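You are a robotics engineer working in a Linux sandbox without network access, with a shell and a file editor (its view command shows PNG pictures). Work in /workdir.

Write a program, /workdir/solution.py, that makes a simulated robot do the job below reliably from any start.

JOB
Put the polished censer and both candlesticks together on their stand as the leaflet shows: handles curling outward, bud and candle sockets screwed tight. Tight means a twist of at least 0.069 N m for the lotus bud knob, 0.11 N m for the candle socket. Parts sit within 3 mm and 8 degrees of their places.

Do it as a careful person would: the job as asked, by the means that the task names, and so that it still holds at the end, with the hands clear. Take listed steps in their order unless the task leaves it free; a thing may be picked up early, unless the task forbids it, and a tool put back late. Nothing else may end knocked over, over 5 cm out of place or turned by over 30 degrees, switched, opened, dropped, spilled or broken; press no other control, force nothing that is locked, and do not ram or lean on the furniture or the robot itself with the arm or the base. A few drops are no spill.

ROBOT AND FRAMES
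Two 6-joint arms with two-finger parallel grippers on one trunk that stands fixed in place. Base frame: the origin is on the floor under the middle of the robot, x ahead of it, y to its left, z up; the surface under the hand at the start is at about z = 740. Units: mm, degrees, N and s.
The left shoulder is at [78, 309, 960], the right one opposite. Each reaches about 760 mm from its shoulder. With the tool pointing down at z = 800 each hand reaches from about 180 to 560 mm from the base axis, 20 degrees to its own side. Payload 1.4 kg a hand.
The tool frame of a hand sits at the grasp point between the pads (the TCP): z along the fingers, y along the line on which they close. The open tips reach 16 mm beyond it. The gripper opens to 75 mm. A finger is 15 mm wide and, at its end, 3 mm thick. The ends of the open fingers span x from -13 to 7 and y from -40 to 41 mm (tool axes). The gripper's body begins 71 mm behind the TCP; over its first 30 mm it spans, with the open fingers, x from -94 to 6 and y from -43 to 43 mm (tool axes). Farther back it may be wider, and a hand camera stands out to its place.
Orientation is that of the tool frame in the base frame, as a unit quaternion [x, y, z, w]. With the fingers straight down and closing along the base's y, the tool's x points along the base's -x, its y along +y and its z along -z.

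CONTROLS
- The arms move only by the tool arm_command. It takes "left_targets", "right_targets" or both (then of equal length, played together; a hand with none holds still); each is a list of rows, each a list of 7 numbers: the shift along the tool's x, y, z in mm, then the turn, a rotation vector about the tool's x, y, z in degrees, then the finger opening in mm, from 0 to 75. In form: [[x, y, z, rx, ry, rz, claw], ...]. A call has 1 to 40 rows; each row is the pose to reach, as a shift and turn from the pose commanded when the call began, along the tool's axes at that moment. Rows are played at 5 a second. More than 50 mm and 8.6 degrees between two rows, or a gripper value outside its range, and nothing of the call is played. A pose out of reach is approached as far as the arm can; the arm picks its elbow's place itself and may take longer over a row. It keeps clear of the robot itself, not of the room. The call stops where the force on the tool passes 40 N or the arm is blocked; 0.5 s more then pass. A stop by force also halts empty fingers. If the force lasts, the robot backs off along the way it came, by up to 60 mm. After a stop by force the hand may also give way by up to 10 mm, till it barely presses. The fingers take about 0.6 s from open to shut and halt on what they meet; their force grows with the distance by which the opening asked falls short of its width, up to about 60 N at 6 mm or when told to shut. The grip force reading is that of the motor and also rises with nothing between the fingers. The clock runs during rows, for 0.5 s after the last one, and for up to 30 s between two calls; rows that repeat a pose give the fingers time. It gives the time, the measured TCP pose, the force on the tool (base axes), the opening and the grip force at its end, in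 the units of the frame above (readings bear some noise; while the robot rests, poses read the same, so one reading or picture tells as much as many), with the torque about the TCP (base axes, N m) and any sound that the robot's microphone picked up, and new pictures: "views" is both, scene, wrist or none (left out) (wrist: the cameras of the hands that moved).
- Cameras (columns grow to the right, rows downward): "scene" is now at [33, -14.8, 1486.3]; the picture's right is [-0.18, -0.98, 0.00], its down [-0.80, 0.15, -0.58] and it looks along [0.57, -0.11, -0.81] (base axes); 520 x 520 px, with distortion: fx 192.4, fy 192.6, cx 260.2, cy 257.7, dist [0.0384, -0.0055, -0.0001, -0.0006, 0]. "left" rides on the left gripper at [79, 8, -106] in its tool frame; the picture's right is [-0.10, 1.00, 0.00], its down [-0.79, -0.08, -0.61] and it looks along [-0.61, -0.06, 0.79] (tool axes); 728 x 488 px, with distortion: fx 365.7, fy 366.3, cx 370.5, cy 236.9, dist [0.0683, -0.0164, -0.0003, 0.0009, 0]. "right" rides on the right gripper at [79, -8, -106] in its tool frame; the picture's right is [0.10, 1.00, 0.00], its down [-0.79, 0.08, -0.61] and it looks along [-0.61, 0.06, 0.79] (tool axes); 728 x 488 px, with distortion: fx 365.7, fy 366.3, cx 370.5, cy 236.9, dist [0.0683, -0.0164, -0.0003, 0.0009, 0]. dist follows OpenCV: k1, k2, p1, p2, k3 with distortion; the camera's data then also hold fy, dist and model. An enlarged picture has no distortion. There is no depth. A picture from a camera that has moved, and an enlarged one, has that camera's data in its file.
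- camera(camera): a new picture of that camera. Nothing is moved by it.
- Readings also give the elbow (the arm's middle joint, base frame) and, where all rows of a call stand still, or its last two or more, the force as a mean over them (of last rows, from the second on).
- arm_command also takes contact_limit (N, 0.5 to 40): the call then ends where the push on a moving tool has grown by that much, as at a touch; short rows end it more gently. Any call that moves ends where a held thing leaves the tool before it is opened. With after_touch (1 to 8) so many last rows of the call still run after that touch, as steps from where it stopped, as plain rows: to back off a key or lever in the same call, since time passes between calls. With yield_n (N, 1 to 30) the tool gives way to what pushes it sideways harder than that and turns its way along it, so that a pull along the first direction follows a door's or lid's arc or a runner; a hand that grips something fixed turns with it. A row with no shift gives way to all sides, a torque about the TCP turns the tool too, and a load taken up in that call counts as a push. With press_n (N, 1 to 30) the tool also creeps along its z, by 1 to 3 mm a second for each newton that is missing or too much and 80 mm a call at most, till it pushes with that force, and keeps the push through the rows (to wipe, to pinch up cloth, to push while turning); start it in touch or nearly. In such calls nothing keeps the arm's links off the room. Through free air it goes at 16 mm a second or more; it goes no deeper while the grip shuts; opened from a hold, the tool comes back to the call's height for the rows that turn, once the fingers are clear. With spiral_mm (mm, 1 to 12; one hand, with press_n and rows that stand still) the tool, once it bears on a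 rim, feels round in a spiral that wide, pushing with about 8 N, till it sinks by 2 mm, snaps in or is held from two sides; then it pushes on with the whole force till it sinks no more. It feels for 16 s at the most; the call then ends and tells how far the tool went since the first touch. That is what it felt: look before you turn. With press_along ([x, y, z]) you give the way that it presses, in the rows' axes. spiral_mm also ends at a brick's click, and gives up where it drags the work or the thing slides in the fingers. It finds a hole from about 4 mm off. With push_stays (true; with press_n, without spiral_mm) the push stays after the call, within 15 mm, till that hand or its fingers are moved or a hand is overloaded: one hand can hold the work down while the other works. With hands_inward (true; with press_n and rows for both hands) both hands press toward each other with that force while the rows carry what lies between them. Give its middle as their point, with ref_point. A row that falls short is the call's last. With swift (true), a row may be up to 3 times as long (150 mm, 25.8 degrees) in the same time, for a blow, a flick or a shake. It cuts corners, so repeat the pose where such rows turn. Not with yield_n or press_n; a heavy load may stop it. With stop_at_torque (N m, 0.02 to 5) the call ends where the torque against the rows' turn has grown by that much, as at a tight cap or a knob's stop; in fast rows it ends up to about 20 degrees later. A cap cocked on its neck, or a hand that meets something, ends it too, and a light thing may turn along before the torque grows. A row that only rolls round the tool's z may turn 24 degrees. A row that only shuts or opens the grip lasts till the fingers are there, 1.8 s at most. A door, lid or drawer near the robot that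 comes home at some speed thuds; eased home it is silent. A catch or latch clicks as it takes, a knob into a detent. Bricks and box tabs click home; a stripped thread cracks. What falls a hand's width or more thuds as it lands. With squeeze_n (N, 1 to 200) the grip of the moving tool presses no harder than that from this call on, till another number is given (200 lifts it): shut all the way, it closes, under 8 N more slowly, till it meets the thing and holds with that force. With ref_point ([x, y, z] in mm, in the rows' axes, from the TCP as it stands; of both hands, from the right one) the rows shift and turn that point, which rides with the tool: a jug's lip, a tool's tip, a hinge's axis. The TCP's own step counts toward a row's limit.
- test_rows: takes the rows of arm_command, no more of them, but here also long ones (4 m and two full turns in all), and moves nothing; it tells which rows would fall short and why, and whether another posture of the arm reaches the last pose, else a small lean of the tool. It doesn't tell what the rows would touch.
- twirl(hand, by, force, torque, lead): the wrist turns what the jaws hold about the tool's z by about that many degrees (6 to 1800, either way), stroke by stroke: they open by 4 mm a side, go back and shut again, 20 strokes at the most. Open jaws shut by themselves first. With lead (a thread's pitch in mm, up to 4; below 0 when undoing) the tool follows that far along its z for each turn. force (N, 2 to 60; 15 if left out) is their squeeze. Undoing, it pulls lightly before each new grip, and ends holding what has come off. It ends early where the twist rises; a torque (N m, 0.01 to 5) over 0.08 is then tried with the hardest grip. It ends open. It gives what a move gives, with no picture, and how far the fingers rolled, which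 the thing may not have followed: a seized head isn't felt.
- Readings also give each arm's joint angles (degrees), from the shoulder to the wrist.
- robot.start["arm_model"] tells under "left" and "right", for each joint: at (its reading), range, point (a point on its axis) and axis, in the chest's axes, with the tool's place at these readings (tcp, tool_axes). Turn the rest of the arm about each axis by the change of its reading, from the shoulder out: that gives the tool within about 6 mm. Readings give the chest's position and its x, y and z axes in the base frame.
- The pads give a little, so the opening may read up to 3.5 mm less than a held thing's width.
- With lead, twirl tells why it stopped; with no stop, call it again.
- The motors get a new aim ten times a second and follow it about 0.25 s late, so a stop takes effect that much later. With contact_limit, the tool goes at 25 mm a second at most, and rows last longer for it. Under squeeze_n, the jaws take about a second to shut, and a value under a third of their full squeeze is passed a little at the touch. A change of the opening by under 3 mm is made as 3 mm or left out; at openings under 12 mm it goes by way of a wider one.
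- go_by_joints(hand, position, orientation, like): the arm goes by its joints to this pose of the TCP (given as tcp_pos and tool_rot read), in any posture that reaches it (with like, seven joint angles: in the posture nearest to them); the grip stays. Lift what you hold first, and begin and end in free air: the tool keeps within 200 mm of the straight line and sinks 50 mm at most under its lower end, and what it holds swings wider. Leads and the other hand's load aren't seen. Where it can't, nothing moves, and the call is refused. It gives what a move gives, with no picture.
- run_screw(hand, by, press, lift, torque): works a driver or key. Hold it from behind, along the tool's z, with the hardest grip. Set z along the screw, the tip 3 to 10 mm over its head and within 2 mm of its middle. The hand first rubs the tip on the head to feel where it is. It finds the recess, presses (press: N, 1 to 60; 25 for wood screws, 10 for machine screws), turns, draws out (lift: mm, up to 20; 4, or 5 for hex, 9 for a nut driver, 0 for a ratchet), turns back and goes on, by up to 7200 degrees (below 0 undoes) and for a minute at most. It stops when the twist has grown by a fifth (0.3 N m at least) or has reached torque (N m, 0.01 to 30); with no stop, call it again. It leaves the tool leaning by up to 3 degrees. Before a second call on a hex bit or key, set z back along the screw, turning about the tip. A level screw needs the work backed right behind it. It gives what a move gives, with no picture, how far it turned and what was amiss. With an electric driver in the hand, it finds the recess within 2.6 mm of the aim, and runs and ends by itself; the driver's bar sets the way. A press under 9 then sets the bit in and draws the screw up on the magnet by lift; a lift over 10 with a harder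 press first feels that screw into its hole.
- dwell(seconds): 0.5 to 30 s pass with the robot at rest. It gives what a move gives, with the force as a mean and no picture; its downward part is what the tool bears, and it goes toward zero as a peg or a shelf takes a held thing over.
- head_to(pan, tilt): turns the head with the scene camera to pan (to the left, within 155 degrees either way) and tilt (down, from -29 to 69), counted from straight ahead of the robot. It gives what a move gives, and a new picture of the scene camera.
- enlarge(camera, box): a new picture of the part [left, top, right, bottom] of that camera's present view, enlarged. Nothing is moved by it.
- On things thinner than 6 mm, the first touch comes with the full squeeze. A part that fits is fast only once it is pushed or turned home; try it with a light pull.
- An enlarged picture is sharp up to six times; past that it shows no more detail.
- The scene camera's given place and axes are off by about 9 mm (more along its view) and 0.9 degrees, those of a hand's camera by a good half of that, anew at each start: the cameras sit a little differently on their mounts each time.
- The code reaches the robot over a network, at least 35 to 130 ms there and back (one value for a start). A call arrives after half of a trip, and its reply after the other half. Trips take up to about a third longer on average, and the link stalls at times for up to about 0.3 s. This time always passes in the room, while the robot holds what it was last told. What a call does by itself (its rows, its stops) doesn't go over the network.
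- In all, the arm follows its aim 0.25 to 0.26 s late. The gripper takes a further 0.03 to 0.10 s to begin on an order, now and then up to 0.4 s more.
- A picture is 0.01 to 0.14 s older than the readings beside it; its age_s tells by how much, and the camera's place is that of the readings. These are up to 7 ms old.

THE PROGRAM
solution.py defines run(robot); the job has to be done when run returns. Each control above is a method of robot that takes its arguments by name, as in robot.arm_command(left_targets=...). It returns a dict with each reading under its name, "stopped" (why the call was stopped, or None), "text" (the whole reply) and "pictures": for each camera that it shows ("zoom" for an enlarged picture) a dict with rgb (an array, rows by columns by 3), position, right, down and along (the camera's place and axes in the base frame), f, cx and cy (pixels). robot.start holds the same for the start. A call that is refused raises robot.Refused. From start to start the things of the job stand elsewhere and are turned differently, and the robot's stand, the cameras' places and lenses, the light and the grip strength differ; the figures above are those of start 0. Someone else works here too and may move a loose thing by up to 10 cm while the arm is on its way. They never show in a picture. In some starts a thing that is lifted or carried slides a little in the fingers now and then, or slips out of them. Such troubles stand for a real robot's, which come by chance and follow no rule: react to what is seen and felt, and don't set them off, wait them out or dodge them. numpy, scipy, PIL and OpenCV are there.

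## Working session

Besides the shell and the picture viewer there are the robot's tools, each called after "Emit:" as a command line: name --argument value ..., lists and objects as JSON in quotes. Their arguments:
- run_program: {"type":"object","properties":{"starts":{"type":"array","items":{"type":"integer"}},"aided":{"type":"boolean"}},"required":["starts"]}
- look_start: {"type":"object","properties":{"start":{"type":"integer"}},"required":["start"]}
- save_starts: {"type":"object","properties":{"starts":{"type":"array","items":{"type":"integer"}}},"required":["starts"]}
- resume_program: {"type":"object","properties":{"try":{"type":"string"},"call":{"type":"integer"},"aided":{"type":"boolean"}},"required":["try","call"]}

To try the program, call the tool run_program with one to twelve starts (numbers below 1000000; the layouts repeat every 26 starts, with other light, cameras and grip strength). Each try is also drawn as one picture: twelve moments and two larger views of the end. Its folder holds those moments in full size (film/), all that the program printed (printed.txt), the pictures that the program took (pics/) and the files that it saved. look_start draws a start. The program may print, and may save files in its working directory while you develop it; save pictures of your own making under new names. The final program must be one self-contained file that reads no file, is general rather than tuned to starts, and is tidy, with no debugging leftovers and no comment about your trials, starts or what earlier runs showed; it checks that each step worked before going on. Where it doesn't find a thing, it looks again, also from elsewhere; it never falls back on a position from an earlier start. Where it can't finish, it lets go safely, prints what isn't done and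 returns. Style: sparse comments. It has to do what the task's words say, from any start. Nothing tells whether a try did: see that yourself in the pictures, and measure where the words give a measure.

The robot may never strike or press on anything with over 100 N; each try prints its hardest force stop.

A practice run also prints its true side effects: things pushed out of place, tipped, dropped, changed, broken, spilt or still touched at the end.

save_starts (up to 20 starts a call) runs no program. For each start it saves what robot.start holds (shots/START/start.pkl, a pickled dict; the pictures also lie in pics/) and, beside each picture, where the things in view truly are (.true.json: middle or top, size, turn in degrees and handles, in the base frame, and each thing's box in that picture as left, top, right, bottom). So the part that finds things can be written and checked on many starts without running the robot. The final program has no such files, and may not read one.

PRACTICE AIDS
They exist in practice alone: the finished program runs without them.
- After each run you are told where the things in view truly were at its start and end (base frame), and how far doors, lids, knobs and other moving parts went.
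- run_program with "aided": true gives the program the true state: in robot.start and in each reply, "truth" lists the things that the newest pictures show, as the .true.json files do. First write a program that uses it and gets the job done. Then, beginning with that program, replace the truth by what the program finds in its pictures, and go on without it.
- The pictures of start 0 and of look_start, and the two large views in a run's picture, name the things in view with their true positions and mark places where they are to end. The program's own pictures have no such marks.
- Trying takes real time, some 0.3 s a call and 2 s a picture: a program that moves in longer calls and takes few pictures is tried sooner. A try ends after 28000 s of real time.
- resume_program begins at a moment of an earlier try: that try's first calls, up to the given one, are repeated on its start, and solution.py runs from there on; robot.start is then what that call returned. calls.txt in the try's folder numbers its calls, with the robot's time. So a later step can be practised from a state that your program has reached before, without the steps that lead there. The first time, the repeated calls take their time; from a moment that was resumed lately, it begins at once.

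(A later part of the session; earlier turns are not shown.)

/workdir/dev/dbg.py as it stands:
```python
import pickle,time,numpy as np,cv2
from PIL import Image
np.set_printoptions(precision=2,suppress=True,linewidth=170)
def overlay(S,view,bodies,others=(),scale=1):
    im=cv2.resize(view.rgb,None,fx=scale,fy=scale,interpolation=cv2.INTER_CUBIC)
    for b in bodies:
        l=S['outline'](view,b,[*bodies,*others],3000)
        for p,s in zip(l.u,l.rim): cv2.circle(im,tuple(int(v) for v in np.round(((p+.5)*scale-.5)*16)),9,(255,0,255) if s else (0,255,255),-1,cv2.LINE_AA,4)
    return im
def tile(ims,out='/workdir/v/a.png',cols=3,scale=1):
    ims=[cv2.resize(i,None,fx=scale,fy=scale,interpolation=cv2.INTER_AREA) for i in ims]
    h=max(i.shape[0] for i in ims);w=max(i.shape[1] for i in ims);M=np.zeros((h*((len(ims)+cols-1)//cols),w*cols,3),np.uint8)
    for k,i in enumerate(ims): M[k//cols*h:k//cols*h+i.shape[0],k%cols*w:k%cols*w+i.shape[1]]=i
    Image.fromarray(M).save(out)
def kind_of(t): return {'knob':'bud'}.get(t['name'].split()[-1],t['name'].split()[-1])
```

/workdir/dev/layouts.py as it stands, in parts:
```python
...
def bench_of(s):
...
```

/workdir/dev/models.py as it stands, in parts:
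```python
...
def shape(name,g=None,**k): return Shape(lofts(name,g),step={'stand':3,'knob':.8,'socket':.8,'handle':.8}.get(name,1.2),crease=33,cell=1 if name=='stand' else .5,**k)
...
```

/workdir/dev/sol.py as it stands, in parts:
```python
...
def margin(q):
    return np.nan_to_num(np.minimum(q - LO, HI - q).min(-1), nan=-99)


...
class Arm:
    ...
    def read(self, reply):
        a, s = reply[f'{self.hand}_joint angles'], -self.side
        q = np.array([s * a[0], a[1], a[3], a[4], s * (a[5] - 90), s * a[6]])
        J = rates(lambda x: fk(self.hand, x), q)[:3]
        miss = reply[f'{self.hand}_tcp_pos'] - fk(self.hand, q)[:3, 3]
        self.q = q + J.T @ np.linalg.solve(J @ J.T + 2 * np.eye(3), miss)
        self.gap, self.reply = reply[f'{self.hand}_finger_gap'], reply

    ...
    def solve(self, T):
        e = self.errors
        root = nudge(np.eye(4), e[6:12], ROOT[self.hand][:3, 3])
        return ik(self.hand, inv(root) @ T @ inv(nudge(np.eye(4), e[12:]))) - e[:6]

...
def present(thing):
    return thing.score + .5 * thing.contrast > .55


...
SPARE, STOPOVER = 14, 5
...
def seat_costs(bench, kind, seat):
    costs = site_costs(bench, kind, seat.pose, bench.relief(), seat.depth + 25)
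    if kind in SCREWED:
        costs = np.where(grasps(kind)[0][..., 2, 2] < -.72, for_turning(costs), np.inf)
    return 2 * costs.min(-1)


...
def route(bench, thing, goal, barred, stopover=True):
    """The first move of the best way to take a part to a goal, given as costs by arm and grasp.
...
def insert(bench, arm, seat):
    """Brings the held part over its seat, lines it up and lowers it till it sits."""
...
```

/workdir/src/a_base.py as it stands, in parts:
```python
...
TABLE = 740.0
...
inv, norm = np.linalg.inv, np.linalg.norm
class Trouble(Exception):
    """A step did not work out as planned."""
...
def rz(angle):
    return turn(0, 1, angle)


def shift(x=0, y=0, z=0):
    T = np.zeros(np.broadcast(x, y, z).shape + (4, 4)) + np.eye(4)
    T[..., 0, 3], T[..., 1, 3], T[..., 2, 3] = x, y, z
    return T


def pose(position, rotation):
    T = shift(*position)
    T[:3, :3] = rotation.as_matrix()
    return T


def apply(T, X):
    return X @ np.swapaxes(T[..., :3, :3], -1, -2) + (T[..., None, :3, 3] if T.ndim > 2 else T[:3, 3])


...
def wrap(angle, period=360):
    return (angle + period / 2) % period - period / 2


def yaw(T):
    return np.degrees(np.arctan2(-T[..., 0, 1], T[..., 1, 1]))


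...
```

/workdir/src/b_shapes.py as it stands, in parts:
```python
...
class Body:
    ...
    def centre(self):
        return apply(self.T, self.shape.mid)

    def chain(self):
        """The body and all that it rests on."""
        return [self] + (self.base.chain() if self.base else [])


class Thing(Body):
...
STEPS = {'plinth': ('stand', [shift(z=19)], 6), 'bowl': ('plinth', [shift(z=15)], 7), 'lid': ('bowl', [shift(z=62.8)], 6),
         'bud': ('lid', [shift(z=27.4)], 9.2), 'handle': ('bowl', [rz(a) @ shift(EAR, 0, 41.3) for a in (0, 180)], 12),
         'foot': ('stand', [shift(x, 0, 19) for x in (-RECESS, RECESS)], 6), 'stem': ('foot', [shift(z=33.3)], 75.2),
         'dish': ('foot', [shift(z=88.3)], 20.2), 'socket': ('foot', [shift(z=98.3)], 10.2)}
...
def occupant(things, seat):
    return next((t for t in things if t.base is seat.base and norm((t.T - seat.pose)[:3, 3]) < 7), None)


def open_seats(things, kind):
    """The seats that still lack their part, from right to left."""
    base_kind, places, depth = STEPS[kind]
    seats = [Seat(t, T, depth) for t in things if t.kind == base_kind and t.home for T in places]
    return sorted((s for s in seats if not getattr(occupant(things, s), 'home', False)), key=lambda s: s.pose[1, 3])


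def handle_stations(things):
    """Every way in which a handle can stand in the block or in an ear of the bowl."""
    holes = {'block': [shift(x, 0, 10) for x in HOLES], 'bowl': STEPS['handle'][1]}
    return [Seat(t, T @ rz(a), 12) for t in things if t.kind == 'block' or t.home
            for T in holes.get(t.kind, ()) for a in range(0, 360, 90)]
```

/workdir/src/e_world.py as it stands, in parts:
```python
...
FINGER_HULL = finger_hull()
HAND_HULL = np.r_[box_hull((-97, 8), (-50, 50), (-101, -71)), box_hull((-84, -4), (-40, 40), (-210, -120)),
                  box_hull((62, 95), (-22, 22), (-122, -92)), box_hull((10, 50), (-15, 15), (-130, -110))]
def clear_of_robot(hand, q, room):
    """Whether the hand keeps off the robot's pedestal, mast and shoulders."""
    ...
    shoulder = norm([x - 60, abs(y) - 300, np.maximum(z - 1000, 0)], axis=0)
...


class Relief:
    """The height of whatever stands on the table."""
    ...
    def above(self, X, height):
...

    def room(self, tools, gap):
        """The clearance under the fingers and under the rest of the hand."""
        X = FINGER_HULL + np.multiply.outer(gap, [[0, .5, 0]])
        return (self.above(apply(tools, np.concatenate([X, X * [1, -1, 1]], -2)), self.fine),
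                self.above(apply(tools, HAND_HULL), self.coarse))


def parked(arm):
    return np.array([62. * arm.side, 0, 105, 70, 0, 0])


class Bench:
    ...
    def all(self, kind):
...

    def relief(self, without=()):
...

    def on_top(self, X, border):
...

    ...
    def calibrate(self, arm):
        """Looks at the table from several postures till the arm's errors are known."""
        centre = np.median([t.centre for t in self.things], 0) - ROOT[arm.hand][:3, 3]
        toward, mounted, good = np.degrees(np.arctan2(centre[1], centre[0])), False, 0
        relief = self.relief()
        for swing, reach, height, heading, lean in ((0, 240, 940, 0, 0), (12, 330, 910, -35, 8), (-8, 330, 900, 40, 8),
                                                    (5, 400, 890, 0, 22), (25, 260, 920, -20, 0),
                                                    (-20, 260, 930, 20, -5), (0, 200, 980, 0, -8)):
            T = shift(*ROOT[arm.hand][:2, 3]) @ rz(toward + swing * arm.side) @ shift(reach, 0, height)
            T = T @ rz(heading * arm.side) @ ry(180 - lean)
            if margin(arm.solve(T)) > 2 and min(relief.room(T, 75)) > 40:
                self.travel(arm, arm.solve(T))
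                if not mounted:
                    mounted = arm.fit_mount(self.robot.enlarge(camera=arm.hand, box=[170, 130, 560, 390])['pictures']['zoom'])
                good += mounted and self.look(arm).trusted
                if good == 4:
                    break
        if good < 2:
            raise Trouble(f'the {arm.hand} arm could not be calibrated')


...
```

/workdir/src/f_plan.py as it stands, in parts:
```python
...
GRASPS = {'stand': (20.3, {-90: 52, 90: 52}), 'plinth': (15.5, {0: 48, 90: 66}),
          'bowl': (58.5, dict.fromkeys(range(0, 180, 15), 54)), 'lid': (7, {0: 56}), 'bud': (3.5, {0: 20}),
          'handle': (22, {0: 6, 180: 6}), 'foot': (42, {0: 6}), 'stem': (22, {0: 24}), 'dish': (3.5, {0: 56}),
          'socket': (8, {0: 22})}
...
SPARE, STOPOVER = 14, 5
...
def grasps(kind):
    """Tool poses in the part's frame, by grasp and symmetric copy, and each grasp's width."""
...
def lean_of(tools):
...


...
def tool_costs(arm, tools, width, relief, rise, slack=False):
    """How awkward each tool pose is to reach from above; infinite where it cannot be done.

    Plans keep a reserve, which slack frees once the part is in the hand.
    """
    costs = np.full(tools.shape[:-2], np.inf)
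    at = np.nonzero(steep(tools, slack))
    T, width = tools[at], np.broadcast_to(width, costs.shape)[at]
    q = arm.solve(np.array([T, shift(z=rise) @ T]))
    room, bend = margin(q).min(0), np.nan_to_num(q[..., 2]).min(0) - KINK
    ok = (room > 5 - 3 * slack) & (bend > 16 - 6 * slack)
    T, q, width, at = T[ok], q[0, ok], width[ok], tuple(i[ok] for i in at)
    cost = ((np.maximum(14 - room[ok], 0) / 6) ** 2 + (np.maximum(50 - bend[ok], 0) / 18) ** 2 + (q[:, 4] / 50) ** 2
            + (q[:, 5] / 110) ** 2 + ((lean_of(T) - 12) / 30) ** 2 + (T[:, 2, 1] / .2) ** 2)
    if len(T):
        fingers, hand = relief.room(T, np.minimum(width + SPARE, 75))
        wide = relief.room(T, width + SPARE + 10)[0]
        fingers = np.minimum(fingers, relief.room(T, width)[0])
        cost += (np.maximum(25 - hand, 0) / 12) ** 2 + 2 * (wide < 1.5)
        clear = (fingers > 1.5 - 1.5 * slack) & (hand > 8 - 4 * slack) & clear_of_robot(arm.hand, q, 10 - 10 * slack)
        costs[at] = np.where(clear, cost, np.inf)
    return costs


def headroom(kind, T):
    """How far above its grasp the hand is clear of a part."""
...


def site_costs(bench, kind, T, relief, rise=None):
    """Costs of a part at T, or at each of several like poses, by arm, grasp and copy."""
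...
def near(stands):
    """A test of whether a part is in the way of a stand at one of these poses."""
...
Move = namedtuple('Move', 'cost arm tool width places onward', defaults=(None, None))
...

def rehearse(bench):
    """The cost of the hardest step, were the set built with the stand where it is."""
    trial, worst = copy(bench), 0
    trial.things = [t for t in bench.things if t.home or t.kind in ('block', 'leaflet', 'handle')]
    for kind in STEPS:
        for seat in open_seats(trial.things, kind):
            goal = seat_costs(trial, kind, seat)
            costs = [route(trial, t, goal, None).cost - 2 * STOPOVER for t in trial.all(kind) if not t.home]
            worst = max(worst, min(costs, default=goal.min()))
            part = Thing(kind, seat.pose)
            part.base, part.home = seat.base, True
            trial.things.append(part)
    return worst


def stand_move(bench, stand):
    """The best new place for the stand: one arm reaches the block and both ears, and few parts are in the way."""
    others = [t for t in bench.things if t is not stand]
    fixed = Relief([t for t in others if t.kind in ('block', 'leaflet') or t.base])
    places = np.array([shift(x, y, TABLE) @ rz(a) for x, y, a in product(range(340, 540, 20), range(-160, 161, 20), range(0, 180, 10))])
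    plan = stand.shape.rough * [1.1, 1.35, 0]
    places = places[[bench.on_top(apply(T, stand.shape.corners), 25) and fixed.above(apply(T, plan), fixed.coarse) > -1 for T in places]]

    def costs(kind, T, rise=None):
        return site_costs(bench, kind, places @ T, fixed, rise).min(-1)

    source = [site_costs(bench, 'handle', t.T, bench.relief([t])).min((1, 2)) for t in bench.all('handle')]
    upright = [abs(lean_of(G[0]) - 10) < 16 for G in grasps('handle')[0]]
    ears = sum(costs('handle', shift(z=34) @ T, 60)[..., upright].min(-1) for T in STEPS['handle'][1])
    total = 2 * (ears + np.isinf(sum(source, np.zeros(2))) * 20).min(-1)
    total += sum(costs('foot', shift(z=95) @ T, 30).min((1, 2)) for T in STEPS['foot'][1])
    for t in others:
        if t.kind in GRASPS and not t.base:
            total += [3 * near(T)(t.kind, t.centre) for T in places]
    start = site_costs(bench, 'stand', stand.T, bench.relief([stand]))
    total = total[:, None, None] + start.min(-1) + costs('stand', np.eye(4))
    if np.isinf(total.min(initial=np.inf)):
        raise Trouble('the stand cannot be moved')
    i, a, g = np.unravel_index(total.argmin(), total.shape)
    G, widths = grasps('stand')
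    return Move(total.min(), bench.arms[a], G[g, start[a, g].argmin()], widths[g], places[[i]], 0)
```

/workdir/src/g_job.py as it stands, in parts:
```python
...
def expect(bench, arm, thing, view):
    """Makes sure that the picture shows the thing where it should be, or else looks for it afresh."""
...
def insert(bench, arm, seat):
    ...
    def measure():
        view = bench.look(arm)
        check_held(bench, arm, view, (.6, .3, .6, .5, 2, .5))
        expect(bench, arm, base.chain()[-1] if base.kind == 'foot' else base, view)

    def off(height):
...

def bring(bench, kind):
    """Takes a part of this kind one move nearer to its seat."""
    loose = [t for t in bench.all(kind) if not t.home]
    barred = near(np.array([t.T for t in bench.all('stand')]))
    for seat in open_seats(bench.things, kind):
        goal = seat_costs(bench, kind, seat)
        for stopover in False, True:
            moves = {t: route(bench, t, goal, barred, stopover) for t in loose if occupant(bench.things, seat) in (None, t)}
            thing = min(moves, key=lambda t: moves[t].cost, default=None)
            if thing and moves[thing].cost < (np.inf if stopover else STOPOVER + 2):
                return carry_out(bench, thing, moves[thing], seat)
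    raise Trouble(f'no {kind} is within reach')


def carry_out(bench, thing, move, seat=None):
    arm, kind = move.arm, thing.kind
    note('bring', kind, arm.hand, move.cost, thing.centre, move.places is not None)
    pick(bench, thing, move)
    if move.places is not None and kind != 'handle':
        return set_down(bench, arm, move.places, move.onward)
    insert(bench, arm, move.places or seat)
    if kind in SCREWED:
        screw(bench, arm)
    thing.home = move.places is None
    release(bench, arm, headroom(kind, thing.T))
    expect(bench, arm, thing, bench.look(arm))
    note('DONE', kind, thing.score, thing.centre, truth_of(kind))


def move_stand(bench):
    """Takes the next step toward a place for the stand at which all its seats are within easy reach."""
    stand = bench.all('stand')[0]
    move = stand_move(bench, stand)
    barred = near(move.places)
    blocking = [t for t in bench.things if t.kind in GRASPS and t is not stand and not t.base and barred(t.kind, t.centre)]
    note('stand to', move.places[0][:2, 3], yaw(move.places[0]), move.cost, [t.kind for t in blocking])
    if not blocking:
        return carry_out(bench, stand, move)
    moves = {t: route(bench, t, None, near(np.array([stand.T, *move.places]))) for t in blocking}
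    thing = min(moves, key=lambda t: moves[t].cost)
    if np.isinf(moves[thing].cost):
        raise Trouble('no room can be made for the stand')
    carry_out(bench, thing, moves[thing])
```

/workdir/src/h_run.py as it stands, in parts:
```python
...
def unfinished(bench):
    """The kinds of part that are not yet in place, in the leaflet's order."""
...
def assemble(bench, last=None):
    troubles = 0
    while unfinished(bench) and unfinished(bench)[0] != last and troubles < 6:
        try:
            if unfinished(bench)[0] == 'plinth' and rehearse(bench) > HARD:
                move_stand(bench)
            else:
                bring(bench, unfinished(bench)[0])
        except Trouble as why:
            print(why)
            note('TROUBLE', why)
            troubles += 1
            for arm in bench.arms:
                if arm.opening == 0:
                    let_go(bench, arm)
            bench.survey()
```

```bash
cd /workdir && cat build.py dev/hooks.py dev/x1.py dev/layouts.py dev/t_stand.py dev/t_route.py; free -m
```

```text
import glob,sys
def source(): return '\n\n'.join(open(f).read() for f in sorted(glob.glob('/workdir/src/*.py')))
if __name__=='__main__':
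    s=source();open('/workdir/dev/sol.py','w').write(s)
    if sys.argv[1:]==['final']: open('/workdir/solution.py','w').write(s)
    elif sys.argv[1:]: open('/workdir/solution.py','w').write(s+'\n\n'+open('/workdir/dev/hooks.py').read()+'\n\n'+open(f'/workdir/dev/{sys.argv[1]}.py').read())
# ---- dev hooks
import sys,pickle,time,os
sys.path.insert(0,'/workdir/dev')
from PIL import Image
np.set_printoptions(precision=2,suppress=True,linewidth=200)
class _Rec:
    def __init__(s,robot): s._r=robot;s.start=robot.start;s.Refused=robot.Refused;s.n=0;s.last=robot.start;s.truth=robot.start.get('truth');s.t=0
    def __getattr__(s,name):
        def f(**k):
            r=getattr(s._r,name)(**k);s.n+=1;s.last=r;s.t=r.get('time',s.t)
            if r.get('truth'): s.truth=r['truth']
            for l in r['text'].split('\n'):
                if any(w in l.lower() for w in('sound','heard','click','thud','crack','short','slid')): note('TEXT',l[:200])
            return r
        return f
_R=None;_log=open('log.txt','w',buffering=1)
def note(*a):
    print(f'[{_R.n} {_R.t:.0f}s]',*[f'{x:.2f}' if isinstance(x,float) else x for x in a],file=_log)
def _kind(t): return {'knob':'bud'}.get(t['name'].split()[-1],t['name'].split()[-1])
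def truth_of(kind): return [(t['centre'],t['yaw'],t['tilt']) for t in _R.truth or () if _kind(t)==kind]
def _overlay(view,bodies,others,name):
    im=view.rgb.copy()
    for b in bodies:
        l=outline(view,b,[*bodies,*others],1500)
        for p in l.u[::2]: cv2.circle(im,tuple(int(v) for v in np.round(p*16)),7,(255,0,255),-1,cv2.LINE_AA,4)
    Image.fromarray(im).save(name,quality=90)
_look=Bench.look
def _look2(self,arm,focus=None):
    T0=arm.tool;v=_look(self,arm,focus);seen=[t for t in self.things if t.seen>0 and t is not arm.held and t.kind!='leaflet']
    note('look',arm.hand,v.trusted,'d',between(T0,arm.tool).round(1),' '.join(f'{t.kind[:4]}{t.score:.2f}/{t.contrast:.1f}' for t in seen if t.seen>150))
    _overlay(v,seen,arm.bodies()+([arm.held] if arm.held else []),f'o{_R.n:04d}.jpg')
    return v
Bench.look=_look2
_held=Bench.look_at_held
def _held2(self,arm,view,sigma):
    g=arm.grip;ok=_held(self,arm,view,sigma);t=arm.held
    note('held',t.kind,f'{t.score:.2f}/{t.contrast:.1f} seen {t.seen:.0f} gap {arm.gap} d',between(g,arm.grip).round(2))
    _overlay(view,[x for x in self.things if x.seen>0 and x.kind!='leaflet'],arm.bodies(),f'o{_R.n:04d}.jpg')
    return ok
Bench.look_at_held=_held2
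def record(robot):
    global _R
    _R=_Rec(robot);return _R
def save_state(bench,name):
    ts=bench.things
    d=dict(n=_R.n,things=[(t.kind,t.T,ts.index(t.base) if t.base else None,{k:v for k,v in vars(t).items() if k in('home',)}) for t in ts],
           arms=[{k:(ts.index(v) if isinstance(v,Thing) else v) for k,v in vars(a).items() if k not in('robot','reply')} for a in bench.arms],
           bench={k:v for k,v in vars(bench).items() if k not in('robot','things','arms')})
    pickle.dump(d,open(f'state_{name}.pkl','wb'));note('STATE',name)
def load_state(robot,path):
    d=pickle.load(open(path,'rb'));_R.n=d['n'];b=Bench.__new__(Bench);vars(b).update(d['bench']);b.robot=robot
    b.things=[Thing(k,T) for k,T,_,_ in d['things']]
    for t,(_,_,i,x) in zip(b.things,d['things']): t.base=None if i is None else b.things[i];vars(t).update(x)
    b.arms=[]
    for x in d['arms']:
        a=Arm.__new__(Arm);vars(a).update(x);a.robot=robot;a.held=None if a.held is None else b.things[a.held];b.arms.append(a)
    return b
_play=Arm.play;_pl=open('plays.pkl','wb')
def _play2(self,aims,**k):
    q0,a0=self.q,self.aim
    try: _play(self,aims,**k)
    finally:
        pickle.dump(dict(n=_R.n,hand=self.hand,q0=q0,a0=a0,aims=np.array(aims),q=self.q,held=self.held and self.held.kind,grip=self.grip,by=[sys._getframe(i).f_code.co_name for i in(1,2,3)],tag=getattr(self,'tag',None),force=self.reply[self.hand+'_force'],torque=self.reply[self.hand+'_torque'],gap=self.gap),_pl);_pl.flush()
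Arm.play=_play2

_survey=Bench.survey
def _survey2(self,*a,**k):
    before=list(self.things);v=_survey(self,*a,**k);_overlay(v,self.things,[],f's{_R.n:04d}.jpg')
    note('survey gone',[(t.kind,round(t.score,2),round(t.contrast,2)) for t in before if t not in self.things],'new',[t.kind[:4] for t in self.things if t not in before],'missing',list((NEEDED-Counter(t.kind for t in self.things)).elements()))
    return v
Bench.survey=_survey2
def run(robot):
    robot=record(robot);B=Bench(robot)
    for a in B.arms: B.swing(a,parked(a));a.sync()
    v=B.survey()
    for a in B.arms: B.calibrate(a);note(a.hand,a.errors)
    save_state(B,'cal');note('rehearse',rehearse(B))
    for kind,nxt in zip(list(STEPS),list(STEPS)[1:]+[None]):
        assemble(B,nxt)
        save_state(B,kind)
        if kind in unfinished(B): note('GAVE UP',kind);break
from sol import *
from dbg import *
import types,glob,json
def bench_of(s):
    st=pickle.load(open(f'/workdir/shots/{s}/start.pkl','rb'));B=Bench(types.SimpleNamespace(start=st))
    tr=[]
    for f in sorted(glob.glob(f'/workdir/shots/{s}/pics/*.true.json')):
        d=json.load(open(f));d=d if isinstance(d,list) else d.get('things',d)
        for t in d:
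            if not any(t['name']==u['name'] and norm(np.subtract(t['centre'],u['centre']))<3 for u in tr): tr.append(t)
    for t in tr:
        k=kind_of(t)
        if k not in SHAPES: continue
        R=rz(t['yaw'])
        if k in('bud','socket'): R=rz(t['yaw']+180)@FALLEN[k][0]
        T=shift(*t['centre'])@R@shift(*-SHAPES[k].mid)
        B.things.append(Thing(k,resting(k,T,750 if k=='handle' else TABLE)))
    return B
if __name__=='__main__':
  for s in range(16):
    B=bench_of(s);st=B.all('stand')[0];msg=''
    for t in B.things:
        if t.kind in GRASPS:
            c=site_costs(B,t.kind,t.T,B.relief([t])).min()
            if c>5: msg+=f' {t.kind}{t.centre[:2].round()}:{c:.0f}'
    print(s,'stand',st.centre[:2],round(yaw(st.T)),'missing',list((NEEDED-Counter(t.kind for t in B.things)).elements()),msg)
import sys;sys.path.insert(0,'/workdir/dev')
from layouts import *
for s in map(int,sys.argv[1:]):
    B=bench_of(s);B.top=np.array([(215,-600),(900,-600),(900,600),(215,600)],np.float32);st=B.all('stand')[0]
    for h in B.all('handle'): h.base=B.all('block')[0] if B.all('block') else st
    t0=time.time();c=rehearse(B);msg=f'{s} {st.centre[:2].round()} {yaw(st.T):.0f} rehearse {c:.1f} {time.time()-t0:.0f}s'
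    if c>6:
        try:
            m=stand_move(B,st);b=near(m.places)
            msg+=f' -> {m.places[0][:2,3]} {yaw(m.places[0]):.0f} {m.arm.hand} {m.cost:.1f} lean {lean_of(m.tool):.0f} {[t.kind for t in B.things if t.kind in GRASPS and t is not st and b(t.kind,t.centre)]} {time.time()-t0:.0f}s'
            st.T=m.places[0];msg+=f' then {rehearse(B):.1f}'
        except Trouble as e: msg+=str(e)
    print(msg,len(B.all('block')))
import sys;sys.path.insert(0,'/workdir/dev')
from layouts import *
import sol
for s in map(int,sys.argv[1:]):
    B=bench_of(s);B.top=np.array([(200,-600),(900,-600),(900,600),(200,600)],np.float32)
    out=[]
    for kind in('bud','socket'):
        goal=site_costs(B,kind,shift(430,0,860),B.relief(),35);goal=2*for_turning(goal).min(-1)
        for t in B.all(kind):
            t0=time.time();m=route(B,t,goal,near_stand(B))
            T=t.T@m.tool
            out.append(f'{kind[0]}{t.centre[:2].round()} {m.arm.hand[0]} {m.cost:.1f} w{m.width:.0f} lean{np.degrees(np.arctan2(-T[2,0],-T[2,2])):.0f} {"-" if m.places is None else "lie" if tilt(m.places[0])>45 else "up"} {time.time()-t0:.0f}s')
    print(s,' | '.join(out))
               total        used        free      shared  buff/cache   available
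Mem:            3984         240        3845          13          45        3744
Swap:              0           0           0
```

```bash
cd /workdir && python - <<'E'
import re
p='src/e_world.py';s=open(p).read()
s=s.replace('''        X = FINGER_HULL + np.multiply.outer(gap, [[0, .5, 0]])
        return (self.above(apply(tools, np.concatenate([X, X * [1, -1, 1]], -2)), self.fine),
                self.above(apply(tools, HAND_HULL), self.coarse))
''','''        X = FINGER_HULL + np.multiply.outer(gap, [[0, .5, 0]])
        return (self.above(apply(tools, np.concatenate([X, X * [1, -1, 1]], -2)), self.fine),
                self.above(apply(tools, HAND_HULL), self.coarse))
''')
open(p,'w').write(s)
p='src/f_plan.py';s=open(p).read()
s=s.replace('''    if len(T):
        fingers, hand = relief.room(T, np.minimum(width + SPARE, 75))
        wide = relief.room(T, width + SPARE + 10)[0]
        fingers = np.minimum(fingers, relief.room(T, width)[0])
        cost += (np.maximum(25 - hand, 0) / 12) ** 2 + 2 * (wide < 1.5)
        clear = (fingers > 1.5 - 1.5 * slack) & (hand > 8 - 4 * slack) & clear_of_robot(arm.hand, q, 10 - 10 * slack)
        costs[at] = np.where(clear, cost, np.inf)
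    return costs
''','''    for i in np.array_split(np.arange(len(T)), 1 + len(T) // 1000) if len(T) else ():
        shut, opened, wide = (relief.under_fingers(T[i], gap) for gap in
                              (width[i], np.minimum(width[i] + SPARE, 75), width[i] + SPARE + 10))
        hand = relief.under_hand(T[i])
        clear = (np.minimum(shut, opened) > 1.5 - 1.5 * slack) & (hand > 8 - 4 * slack)
        clear &= clear_of_robot(arm.hand, q[i], 10 - 10 * slack)
        cost[i] += np.where(clear, (np.maximum(25 - hand, 0) / 12) ** 2 + 2 * (wide < 1.5), np.inf)
    costs[at] = cost
    return costs
''')
a=s.index("def stand_move");
s=s[:a]+'''def stand_move(bench, stand):
    """The best new place for the stand: one arm reaches the block and both ears, and few parts are in the way."""
    others = [t for t in bench.things if t is not stand]
    fixed = Relief([t for t in others if t.kind in ('block', 'leaflet') or t.base])
    grid = product(range(340, 540, 20), range(-160, 161, 20), range(0, 180, 15))
    places = np.array([shift(x, y, TABLE) @ rz(a) for x, y, a in grid])
    plan = stand.shape.rough * [1.1, 1.35, 0]
    places = places[[bench.on_top(apply(T, stand.shape.corners[:4]), 25)
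                     and fixed.above(apply(T, plan), fixed.coarse) > -1 for T in places]]

    def costs(kind, T, rise=None):
        return site_costs(bench, kind, places @ T, fixed, rise).min(-1)

    source = [site_costs(bench, 'handle', t.T, bench.relief([t])).min((1, 2)) for t in bench.all('handle')]
    upright = [abs(lean_of(G[0]) - 10) < 16 for G in grasps('handle')[0]]
    ears = sum(costs('handle', shift(z=34) @ T, 60)[..., upright].min(-1) for T in STEPS['handle'][1])
    total = 2 * (ears + np.isinf(sum(source, np.zeros(2))) * 20).min(-1)
    for t in others:
        if t.kind in GRASPS and not t.base:
            total += [3 * near(T)(t.kind, t.centre) for T in places]
    start = site_costs(bench, 'stand', stand.T, bench.relief([stand]))
    total = total[:, None, None] + start.min(-1) + costs('stand', np.eye(4))
    best = np.argsort(total.min((1, 2)))[:80]
    places, total = places[best], total[best]
    total += sum(costs('foot', shift(z=95) @ T, 30).min((1, 2)) for T in STEPS['foot'][1])[:, None, None]
    if np.isinf(total.min(initial=np.inf)):
        raise Trouble('the stand cannot be moved')
    i, a, g = np.unravel_index(total.argmin(), total.shape)
    G, widths = grasps('stand')
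    return Move(total.min(), bench.arms[a], G[g, start[a, g].argmin()], widths[g], places[[i]], 0)
'''
open(p,'w').write(s)
p='src/e_world.py';s=open(p).read()
a=s.index("    def room(self");b=s.index("def parked")
s=s[:a]+'''    def under_fingers(self, tools, gap):
        X = FINGER_HULL + np.multiply.outer(gap, [[0, .5, 0]])
        return self.above(apply(tools, np.concatenate([X, X * [1, -1, 1]], -2)), self.fine)

    def under_hand(self, tools):
        return self.above(apply(tools, HAND_HULL), self.coarse)


'''+s[b:]
s=s.replace("min(relief.room(T, 75)) > 40","min(relief.under_fingers(T, 75), relief.under_hand(T)) > 40")
open(p,'w').write(s)
E
grep -n "room(" src/*.py; python build.py; export OPENBLAS_NUM_THREADS=1; cd dev; (ulimit -v 2500000; timeout 500 python -u t_stand.py 0 1 2 3 4 5 6 7 > /tmp/a.txt 2>&1 &  timeout 500 python -u t_stand.py 8 9 10 11 12 13 14 15 > /tmp/b.txt 2>&1; wait); cat /tmp/a.txt /tmp/b.txt
```

```text
src/f_plan.py:70:def headroom(kind, T):
src/f_plan.py:78:    tools, rise = T[..., None, None, :, :] @ G, rise or headroom(kind, T)
src/g_job.py:13:    rise = headroom(kind, thing.T)
src/g_job.py:158:    release(bench, arm, headroom(thing.kind, thing.T))
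src/g_job.py:185:    release(bench, arm, headroom(kind, thing.T))
0 [634. -49.] -97 rehearse inf 1sthe stand cannot be moved 0
1 [442.  82.] -89 rehearse 0.2 1s 1
2 [455.  53.] -92 rehearse inf 1s -> [400.  60.] 135 right 3.4 lean 15 ['foot'] 11s then inf 1
3 [ 561. -100.] 74 rehearse inf 0s -> [400.  60.] 135 right 3.4 lean 15 ['plinth'] 8s then 0.5 1
4 [409. -18.] -85 rehearse 0.2 1s 1
5 [ 611. -115.] 85 rehearse inf 0s -> [400. 140.] 135 right 6.9 lean 25 ['foot', 'bud'] 10s then inf 1
6 [434. 163.] -90 rehearse 0.1 0s 1
7 [458. -95.] -135 rehearse inf 1s -> [ 440. -140.] 45 right 41.4 lean 10 [] 11s then inf 0
8 [426.   5.] -90 rehearse 0.3 1s 1
9 [406.  67.] -80 rehearse 0.3 1s 1
10 [412. -43.] -88 rehearse 0.2 1s 1
11 [424.  -4.] -90 rehearse inf 1s -> [360. 160.] 120 left 3.8 lean 10 ['foot'] 10s then inf 1
12 [526.   2.] 179 rehearse inf 0s -> [400.  20.] -0 left 1.8 lean 15 [] 9s then 2.3 1
13 [527. -19.] 68 rehearse inf 1s -> [420.  40.] 135 right 3.7 lean 15 ['socket'] 9s then 1.8 1
14 [435.   0.] -90 rehearse 0.3 0s 1
15 [468.  29.] -51 rehearse 1.4 0s 1
```

```bash
cd /workdir && cat > dev/t_reh.py <<'E'
import sys;sys.path.insert(0,'/workdir/dev')
from layouts import *
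for s in map(int,sys.argv[1:]):
    B=bench_of(s);B.top=np.array([(215,-600),(900,-600),(900,600),(215,600)],np.float32);st=B.all('stand')[0]
    for h in B.all('handle'): h.base=B.all('block')[0] if B.all('block') else st
    print(s,'stand',st.centre[:2].round(),round(yaw(st.T)),'block',[(b.centre[:2].round(),round(yaw(b.T))) for b in B.all('block')],'leaf',[(b.centre[:2].round(),round(yaw(b.T))) for b in B.all('leaflet')])
    for h in B.all('handle'): print('  handle',h.T[:3,3].round(),round(yaw(h.T)),site_costs(B,'handle',h.T,B.relief([h])).min((1,2)).round(1))
    print('  stand grasp',site_costs(B,'stand',st.T,B.relief([st])).min((1,2)).round(1))
    trial=copy(B);trial.things=[t for t in B.things if t.home or t.kind in ('block','leaflet','handle')]
    out=[]
    for kind in STEPS:
        for seat in open_seats(trial.things, kind):
            goal = seat_costs(trial, kind, seat)
            costs = [route(trial, t, goal, None).cost - 2 * STOPOVER for t in trial.all(kind) if not t.home]
            out.append(f'{kind}{goal.min(1).round(1)}{np.round(costs,1) if costs else ""}')
            part = Thing(kind, seat.pose);part.base, part.home = seat.base, True;trial.things.append(part)
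    print('  ',' '.join(out))
E
export OPENBLAS_NUM_THREADS=1; python dev/t_reh.py 0 2 5 7 11 10
```

```text
0 stand [634. -49.] -97 block [] leaf []
  handle [610. 252. 750.] -2 [0.3 inf]
  handle [608. 196. 750.] -2 [0.4 inf]
  stand grasp [inf inf]
   plinth[7.7 3.6] bowl[5.9 2.5] lid[6.5 2.6] bud[inf inf] handle[inf inf][inf inf] handle[inf inf][inf inf] foot[inf 1.2] foot[2.5 inf] stem[inf 1.8] stem[3.3 inf] dish[inf 1.6] dish[3.5 inf] socket[inf 2.1] socket[inf inf]
2 stand [455.  53.] -92 block [(array([583., 427.]), -85)] leaf []
  handle [582. 455. 750.] 5 [0.2 inf]
  handle [587. 399. 750.] 5 [0.2 inf]
  stand grasp [0.1 0.2]
   plinth[0.2 1. ] bowl[0.  0.4] lid[0.  0.4] bud[0.1 0.9] handle[1.6 1.1][-2. -6.] handle[0.9 inf][inf inf] foot[1.2 0.1] foot[0.1 4.1] stem[1.1 0.1] stem[0.  7.6] dish[0.7 0. ] dish[0.  2.5] socket[0.9 0.1] socket[0.1 inf]
5 stand [ 611. -115.] 85 block [(array([581., 292.]), -100)] leaf []
  handle [588. 318. 750.] -10 [0.2 inf]
  handle [578. 263. 750.] -10 [0.1 inf]
  stand grasp [2.8 0.4]
   plinth[inf 1.4] bowl[inf 1.3] lid[inf 1.4] bud[inf 2.3] handle[inf inf][inf inf] handle[inf inf][inf inf] foot[inf 0.5] foot[2.7 3.2] stem[inf  1.] stem[3.5 4.1] dish[inf  1.] dish[3.3 4.5] socket[inf 1.3] socket[inf inf]
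7 stand [458. -95.] -135 block [] leaf [(array([ 640., -380.]), -135)]
  handle [797. 113. 750.] -49 [inf inf]
  handle [754.  76. 750.] -49 [inf inf]
  stand grasp [0.4 0.4]
   plinth[0.7 0.1] bowl[0.9 0. ] lid[1. 0.] bud[1.6 0.1] handle[inf 0.1][inf inf] handle[inf 0.3][inf inf] foot[1.1 0.1] foot[1.2 5.2] stem[1.6 0. ] stem[1.6 4.5] dish[2.5 0. ] dish[2.5 1.3] socket[2.  0.1] socket[2.  1.9]
11 stand [424.  -4.] -90 block [(array([497., 362.]), -125)] leaf []
  handle [514. 385. 750.] -35 [0.2 inf]
  handle [483. 339. 750.] -35 [0.1 inf]
  stand grasp [0.1 0.1]
   plinth[0.3 0.3] bowl[0. 0.] lid[0. 0.] bud[0.3 0.2] handle[1.3 0.5][-8.4 -8.4] handle[0.5 1. ][inf inf] foot[1.9 0. ] foot[0.  1.9] stem[2.1 0. ] stem[0. 2.] dish[1.1 0. ] dish[0.  0.9] socket[1.7 0.1] socket[0.1 1.5]
10 stand [412. -43.] -88 block [(array([484., 240.]), -108)] leaf []
  handle [494. 267. 750.] -18 [ 0. inf]
  handle [477. 213. 750.] -18 [ 0. inf]
  stand grasp [0.1 0.1]
   plinth[0.4 0.2] bowl[0.1 0. ] lid[0.1 0. ] bud[0.3 0.1] handle[inf 0.8][-3.7 -3.7] handle[0.5 0.5][-3. -3.] foot[3. 0.] foot[0. 1.] stem[3.7 0. ] stem[0.  0.9] dish[1.7 0. ] dish[0.  0.4] socket[2.8 0.1] socket[0.1 0.5]
```

```bash
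cd /workdir && python - <<'E'
p='src/f_plan.py';s=open(p).read()
a=s.index("def rehearse");b=s.index("def stand_move")
s=s[:a]+'''def next_move(bench, kind):
    """The part of this kind to take next, its move and the seat that it is meant for."""
    barred = near(np.array([t.T for t in bench.all('stand')]))
    for seat in open_seats(bench.things, kind):
        goal = seat_costs(bench, kind, seat)
        loose = [t for t in bench.all(kind) if not t.home and occupant(bench.things, seat) in (None, t)]
        for stopover in False, True:
            moves = {t: route(bench, t, goal, barred, stopover) for t in loose}
            thing = min(moves, key=lambda t: moves[t].cost, default=None)
            if thing and moves[thing].cost < (np.inf if stopover else STOPOVER + 2):
                return thing, moves[thing], seat
    raise Trouble(f'no {kind} is within reach')


def rehearse(bench):
    """The cost of the hardest step, were the set built with the stand where it is."""
    trial, worst = copy(bench), 0
    trial.things = [t for t in bench.things if t.home or t.kind in ('block', 'leaflet', 'handle')]
    for kind in STEPS:
        while seats := open_seats(trial.things, kind):
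            seat = seats[0]
            cost = seat_costs(trial, kind, seat).min()
            if kind == 'handle' and any(not t.home for t in trial.all(kind)):
                try:
                    thing, move, seat = next_move(trial, kind)
                except Trouble:
                    return np.inf
                trial.things.remove(thing)
                cost = move.cost - 2 * STOPOVER
            part, worst = Thing(kind, seat.pose), max(worst, cost)
            part.base, part.home = seat.base, True
            trial.things.append(part)
    return worst


'''+s[b:]
open(p,'w').write(s)
p='src/g_job.py';s=open(p).read()
a=s.index("def bring");b=s.index("def carry_out")
s=s[:a]+s[b:]
open(p,'w').write(s)
p='src/h_run.py';s=open(p).read()
s=s.replace("bring(bench, unfinished(bench)[0])","carry_out(bench, *next_move(bench, unfinished(bench)[0]))")
open(p,'w').write(s)
E
python build.py; cat > /tmp/t.py <<'E'
import sys;sys.path.insert(0,'/workdir/dev')
from layouts import *
B=bench_of(0);st=B.all('stand')[0];rel=B.relief([st])
G,w=grasps('stand');T=st.T@G
for arm in B.arms[1:]:
  for g in range(len(G)):
    for c in range(2):
        q=arm.solve(np.array([T[g,c],shift(z=headroom('stand',st.T))@T[g,c]]))
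        if T[g,c][0,0]<0 and T[g,c][1,3]<-60: print(arm.hand,round(lean_of(T[g,c])),T[g,c][:3,3].round(),q[0].round(),margin(q).round(),rel.under_fingers(T[g,c],66).round(),rel.under_hand(T[g,c]).round())
print([(t.kind,t.centre[:2].round()) for t in B.things])
E
export OPENBLAS_NUM_THREADS=1; python /tmp/t.py; cd dev;  python -u t_stand.py 2 5 11 14
```

```text
right -10 [ 625. -111.  777.] [16. nan nan nan -4. 22.] [-99. -99.] 20.0 90.0
right -5 [ 625. -111.  777.] [16. nan nan nan -2. 23.] [-99. -99.] 20.0 99.0
right 0 [ 624. -111.  776.] [17. nan nan nan  0. 24.] [-99. -99.] 20.0 95.0
right 5 [ 623. -111.  777.] [17. nan nan nan  2. 24.] [-99. -99.] 20.0 11.0
right 10 [ 622. -111.  777.] [18. nan nan nan  4. 25.] [-99. -99.] 20.0 2.0
right 15 [ 622. -110.  777.] [19. nan nan nan  6. 25.] [-99. -99.] 20.0 -7.0
right 20 [ 621. -110.  777.] [19. nan nan nan  9. 25.] [-99. -99.] 20.0 -18.0
right 25 [ 620. -110.  776.] [20. nan nan nan 11. 25.] [-99. -99.] 20.0 -22.0
right 30 [ 620. -110.  776.] [21. 70. 43. 40. 13. 25.] [41. 39.] 20.0 -32.0
right 35 [ 619. -110.  776.] [21. 64. 57. 27. 16. 24.] [54. 53.] 20.0 -43.0
right 40 [ 619. -110.  775.] [22. 60. 67. 17. 18. 23.] [58. 60.] 20.0 -53.0
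right 45 [ 618. -110.  775.] [23. 58. 75.  7. 21. 22.] [60. 62.] 20.0 -53.0
right 50 [ 618. -110.  774.] [24. 56. 81. -3. 23. 21.] [62. 64.] 20.0 -63.0
[('stand', array([634., -49.])), ('plinth', array([408., 304.])), ('bowl', array([ 572., -463.])), ('lid', array([501.,  55.])), ('handle', array([618., 252.])), ('foot', array([ 513., -102.])), ('stem', array([495., 242.])), ('dish', array([386., 209.])), ('handle', array([616., 196.])), ('foot', array([ 383., -489.])), ('stem', array([ 343., -189.])), ('dish', array([ 641., -325.])), ('bud', array([359.,  -1.])), ('socket', array([499., 126.])), ('socket', array([ 429., -265.]))]
2 [455.  53.] -92 rehearse inf 0s -> [400.  60.] 135 right 3.4 lean 15 ['foot'] 10s then inf 1
5 [ 611. -115.] 85 rehearse inf 0s -> [400. 140.] 135 right 6.9 lean 25 ['foot', 'bud'] 9s then inf 1
11 [424.  -4.] -90 rehearse inf 0s -> [360. 160.] 120 left 3.8 lean 10 ['foot'] 11s then inf 1
14 [435.   0.] -90 rehearse 0.3 1s 1
```

```bash
cd /workdir && cat > /tmp/t.py <<'E'
import sys;sys.path.insert(0,'/workdir/dev')
from layouts import *
for s in (2,11):
    B=bench_of(s);bl=B.all('block')[0]
    h=B.all('handle');B.things.remove(h[0]);h=h[1];rel=B.relief([h])
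    G,w=grasps('handle')
    for seat in handle_stations(B.things):
        c=site_costs(B,'handle',seat.pose,rel).min(-1)[0]
        print(s,seat.pose[:3,3].round(),round(yaw(seat.pose)),c[:18].min().round(1),c[18:].min().round(1),B.arms[0].solve(seat.pose@G[[9,27],0])[:,4:].round().tolist())
E
python /tmp/t.py
```

```text
2 [581. 455. 750.] -85 inf inf [[10.0, 101.0], [-10.0, -77.0]]
2 [581. 455. 750.] 5 0.2 inf [[2.0, 11.0], [-2.0, -168.0]]
2 [581. 455. 750.] 95 inf inf [[-10.0, -77.0], [10.0, 101.0]]
2 [581. 455. 750.] -175 inf 0.2 [[-2.0, -168.0], [2.0, 11.0]]
2 [585. 399. 750.] -85 inf inf [[10.0, 95.0], [-10.0, -83.0]]
2 [585. 399. 750.] 5 0.2 inf [[1.0, 5.0], [-1.0, -174.0]]
2 [585. 399. 750.] 95 inf inf [[-10.0, -83.0], [10.0, 95.0]]
2 [585. 399. 750.] -175 inf 0.2 [[-1.0, -174.0], [1.0, 5.0]]
11 [513. 385. 750.] -125 inf 0.2 [[7.0, 135.0], [-7.0, -43.0]]
11 [513. 385. 750.] -35 0.2 inf [[7.0, 44.0], [-7.0, -134.0]]
11 [513. 385. 750.] 55 0.2 inf [[-7.0, -43.0], [7.0, 135.0]]
11 [513. 385. 750.] 145 inf 0.2 [[-7.0, -134.0], [7.0, 44.0]]
11 [481. 339. 750.] -125 inf 0.2 [[8.0, 130.0], [-7.0, -48.0]]
11 [481. 339. 750.] -35 0.1 inf [[6.0, 39.0], [-7.0, -139.0]]
11 [481. 339. 750.] 55 0.2 inf [[-7.0, -48.0], [8.0, 130.0]]
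11 [481. 339. 750.] 145 inf 0.1 [[-7.0, -139.0], [6.0, 39.0]]
```

```bash
cd /workdir && python - <<'E'
p='src/f_plan.py';s=open(p).read()
a=s.index("def stand_move")
s=s[:a]+'''def stand_move(bench):
    """The next move toward a place for the stand at which each handle goes straight into its ear."""
    stand = bench.all('stand')[0]
    start = site_costs(bench, 'stand', stand.T, bench.relief([stand]))
    if np.isinf(start.min()):
        raise Trouble('the stand cannot be gripped')
    fixed = Relief([t for t in bench.things if t.kind in ('block', 'leaflet') or t.base])
    grid = product(range(340, 540, 20), range(-160, 161, 20), range(0, 180, 12))
    places = np.array([shift(x, y, TABLE) @ rz(a) for x, y, a in grid])
    plan = stand.shape.rough * [1.1, 1.35, 0]
    places = places[[bench.on_top(apply(T, stand.shape.corners[:4]), 25)
                     and fixed.above(apply(T, plan), fixed.coarse) > -1 for T in places]]

    def costs(kind, T, rise=None):
        return site_costs(bench, kind, places @ T, fixed, rise).min(-1)

    take = np.min([site_costs(bench, 'handle', t.T, bench.relief([t])).min(-1) for t in bench.all('handle')], 0)
    total = sum((take.clip(0, 30) + 2 * costs('handle', shift(z=34) @ T, 60)).min((1, 2)) for T in STEPS['handle'][1])
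    far = np.maximum(norm((places - stand.T)[:, :2, 3], axis=1) / 45, abs(wrap(yaw(places) - yaw(stand.T), 180)) / 27)
    total += 4 * (far > 1) + .2 * far
    for thing in loose_parts(bench):
        total += [3 * near(T)(thing.kind, thing.centre) for T in places]
    total = total[:, None, None] + start.min(-1) + costs('stand', np.eye(4))
    best = np.argsort(total.min((1, 2)))[:80]
    places, total = places[best], total[best]
    total += sum(costs('foot', shift(z=95) @ T, 30).min((1, 2)) for T in STEPS['foot'][1])[:, None, None]
    if np.isinf(total.min(initial=np.inf)):
        raise Trouble('there is no better place for the stand')
    i, a, g = np.unravel_index(total.argmin(), total.shape)
    blocking = [t for t in loose_parts(bench) if near(places[i])(t.kind, t.centre)]
    if blocking:
        return clear_away(bench, blocking, near(np.array([stand.T, places[i]])))
    G, widths = grasps('stand')
    return stand, Move(total.min(), bench.arms[a], G[g, start[a, g].argmin()], widths[g], places[[i]], 0), None


def loose_parts(bench):
    return [t for t in bench.things if t.kind in STEPS and not t.base]


def clear_away(bench, things, barred):
    moves = {t: route(bench, t, None, barred) for t in things}
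    thing = min(moves, key=lambda t: moves[t].cost)
    if np.isinf(moves[thing].cost):
        raise Trouble(f'the {thing.kind} is in the way')
    return thing, moves[thing], None


def with_room(bench, plan, *details):
    """The planned move or, where a loose part hinders it, the move that clears this part away."""
    try:
        return plan(bench, *details)
    except Trouble:
        by_stand = near(np.array([t.T for t in bench.all('stand')]))
        for thing in loose_parts(bench):
            trial = copy(bench)
            trial.things = [t for t in bench.things if t is not thing]
            with suppress(Trouble):
                spot = plan(trial, *details)[0].centre
                return clear_away(bench, [thing], lambda kind, X: by_stand(kind, X) or norm(X - spot) < 190)
        raise
'''
open(p,'w').write(s)
p='src/g_job.py';s=open(p).read()
a=s.index("def move_stand")
s=s[:a].rstrip()+'\n'
open(p,'w').write(s)
p='src/h_run.py';s=open(p).read()
s=s.replace("move_stand(bench)","carry_out(bench, *with_room(bench, stand_move))").replace("next_move(bench, unfinished(bench)[0])","with_room(bench, next_move, unfinished(bench)[0])")
open(p,'w').write(s)
E
cat > dev/t_stand.py <<'E'
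import sys;sys.path.insert(0,'/workdir/dev')
from layouts import *
for s in map(int,sys.argv[1:]):
    B=bench_of(s);B.top=np.array([(215,-600),(900,-600),(900,600),(215,600)],np.float32);st=B.all('stand')[0]
    if not B.all('block'):
        a,b=B.all('handle');B.things.append(Thing('block',shift(*(a.T+b.T)[:2,3]/2,TABLE)@rz(yaw(a.T)+90)))
    for h in B.all('handle'): h.base=B.all('block')[0]
    t0=time.time();msg=f'{s} {st.centre[:2].round()} {yaw(st.T):.0f}'
    for i in range(5):
        c=rehearse(B);msg+=f' | rehearse {c:.1f}'
        if c<=6: break
        try:
            t,m,_=with_room(B,stand_move);P=m.places[np.argmin(m.onward)] if t is not st else m.places[0]
            msg+=f' {t.kind}-> {P[:2,3].round()} {yaw(P):.0f} {m.arm.hand} {m.cost:.1f}';t.T=P
        except Trouble as e: msg+=str(e);break
    print(msg,f'{time.time()-t0:.0f}s')
E
python build.py; export OPENBLAS_NUM_THREADS=1; cd dev; (timeout 550 python -u t_stand.py 0 1 2 3 4 5 6 > /tmp/a.txt 2>&1 &  timeout 550 python -u t_stand.py 8 9 10 11 12 13 14 15 7 > /tmp/b.txt 2>&1; wait); cat /tmp/a.txt /tmp/b.txt
```

```text
0 [634. -49.] -97 | rehearse inf lid-> [300. -60.] -0 left 5.0 | rehearse inf lid-> [ 360. -300.] -0 right 5.0 | rehearse inf socket-> [330. 300.] -0 left 10.0 | rehearse inf bud-> [540. 300.] -0 left 11.8 | rehearse inf stand-> [400.  40.] 48 left 13.3 86s
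1 [442.  82.] -89 | rehearse 0.2 0s
2 [455.  53.] -92 | rehearse inf foot-> [510. 300.] -0 left 5.0 | rehearse inf bud-> [ 330. -300.] -0 right 14.6 | rehearse inf stand-> [420.  60.] 72 left 5.5 | rehearse 0.2 48s
3 [ 561. -100.] 74 | rehearse inf lid-> [ 330. -300.] -0 right 5.0 | rehearse inf stand-> [420.   0.] 24 right 11.3 | rehearse 1.0 23s
4 [409. -18.] -85 | rehearse 0.2 0s
5 [ 611. -115.] 85 | rehearse inf lid-> [ 480. -300.] -0 left 5.0 | rehearse inf foot-> [ 390. -300.] -0 left 5.0 | rehearse inf stand-> [340.  60.] 72 right 12.1 | rehearse 0.1 43s
6 [434. 163.] -90 | rehearse 1.2 0s
8 [426.   5.] -90 | rehearse 0.3 0s
9 [406.  67.] -80 | rehearse 0.3 1s
10 [412. -43.] -88 | rehearse 0.2 1s
11 [424.  -4.] -90 | rehearse inf lid-> [ 360. -300.] -0 right 5.0 | rehearse inf stand-> [400.  20.] 72 left 3.4 | rehearse 0.2 31s
12 [526.   2.] 179 | rehearse inf stand-> [400.  20.] 48 left 7.4 | rehearse 0.3 13s
13 [527. -19.] 68 | rehearse inf plinth-> [390. 300.] -0 right 5.1 | rehearse inf socket-> [300. 540.] -0 left 11.3 | rehearse inf stand-> [420.  40.] 36 left 9.7 | rehearse 0.6 40s
14 [435.   0.] -90 | rehearse 0.3 0s
15 [468.  29.] -51 | rehearse 1.4 0s
7 [458. -95.] -135 | rehearse inf stand-> [500. -80.] 24 left 63.0 | rehearse inf stand-> [500. -80.] 24 left 62.8 | rehearse inf stand-> [500. -80.] 24 left 62.8 | rehearse inf stand-> [500. -80.] 24 left 62.8 | rehearse inf stand-> [500. -80.] 24 left 62.8 60s
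```

```bash
cd /workdir && python - <<'E'
p='src/g_job.py';s=open(p).read()
s=s.replace('''        expect(bench, arm, base.chain()[-1] if base.kind == 'foot' else base, view)
''','''        if not (view.trusted and any(present(t) for t in bench.things if t.chain()[-1] is base.chain()[-1])):
            raise Trouble(f'the {base.kind} is not where it was')
''')
open(p,'w').write(s)
E
python build.py x1
```

```text
(no output)
```

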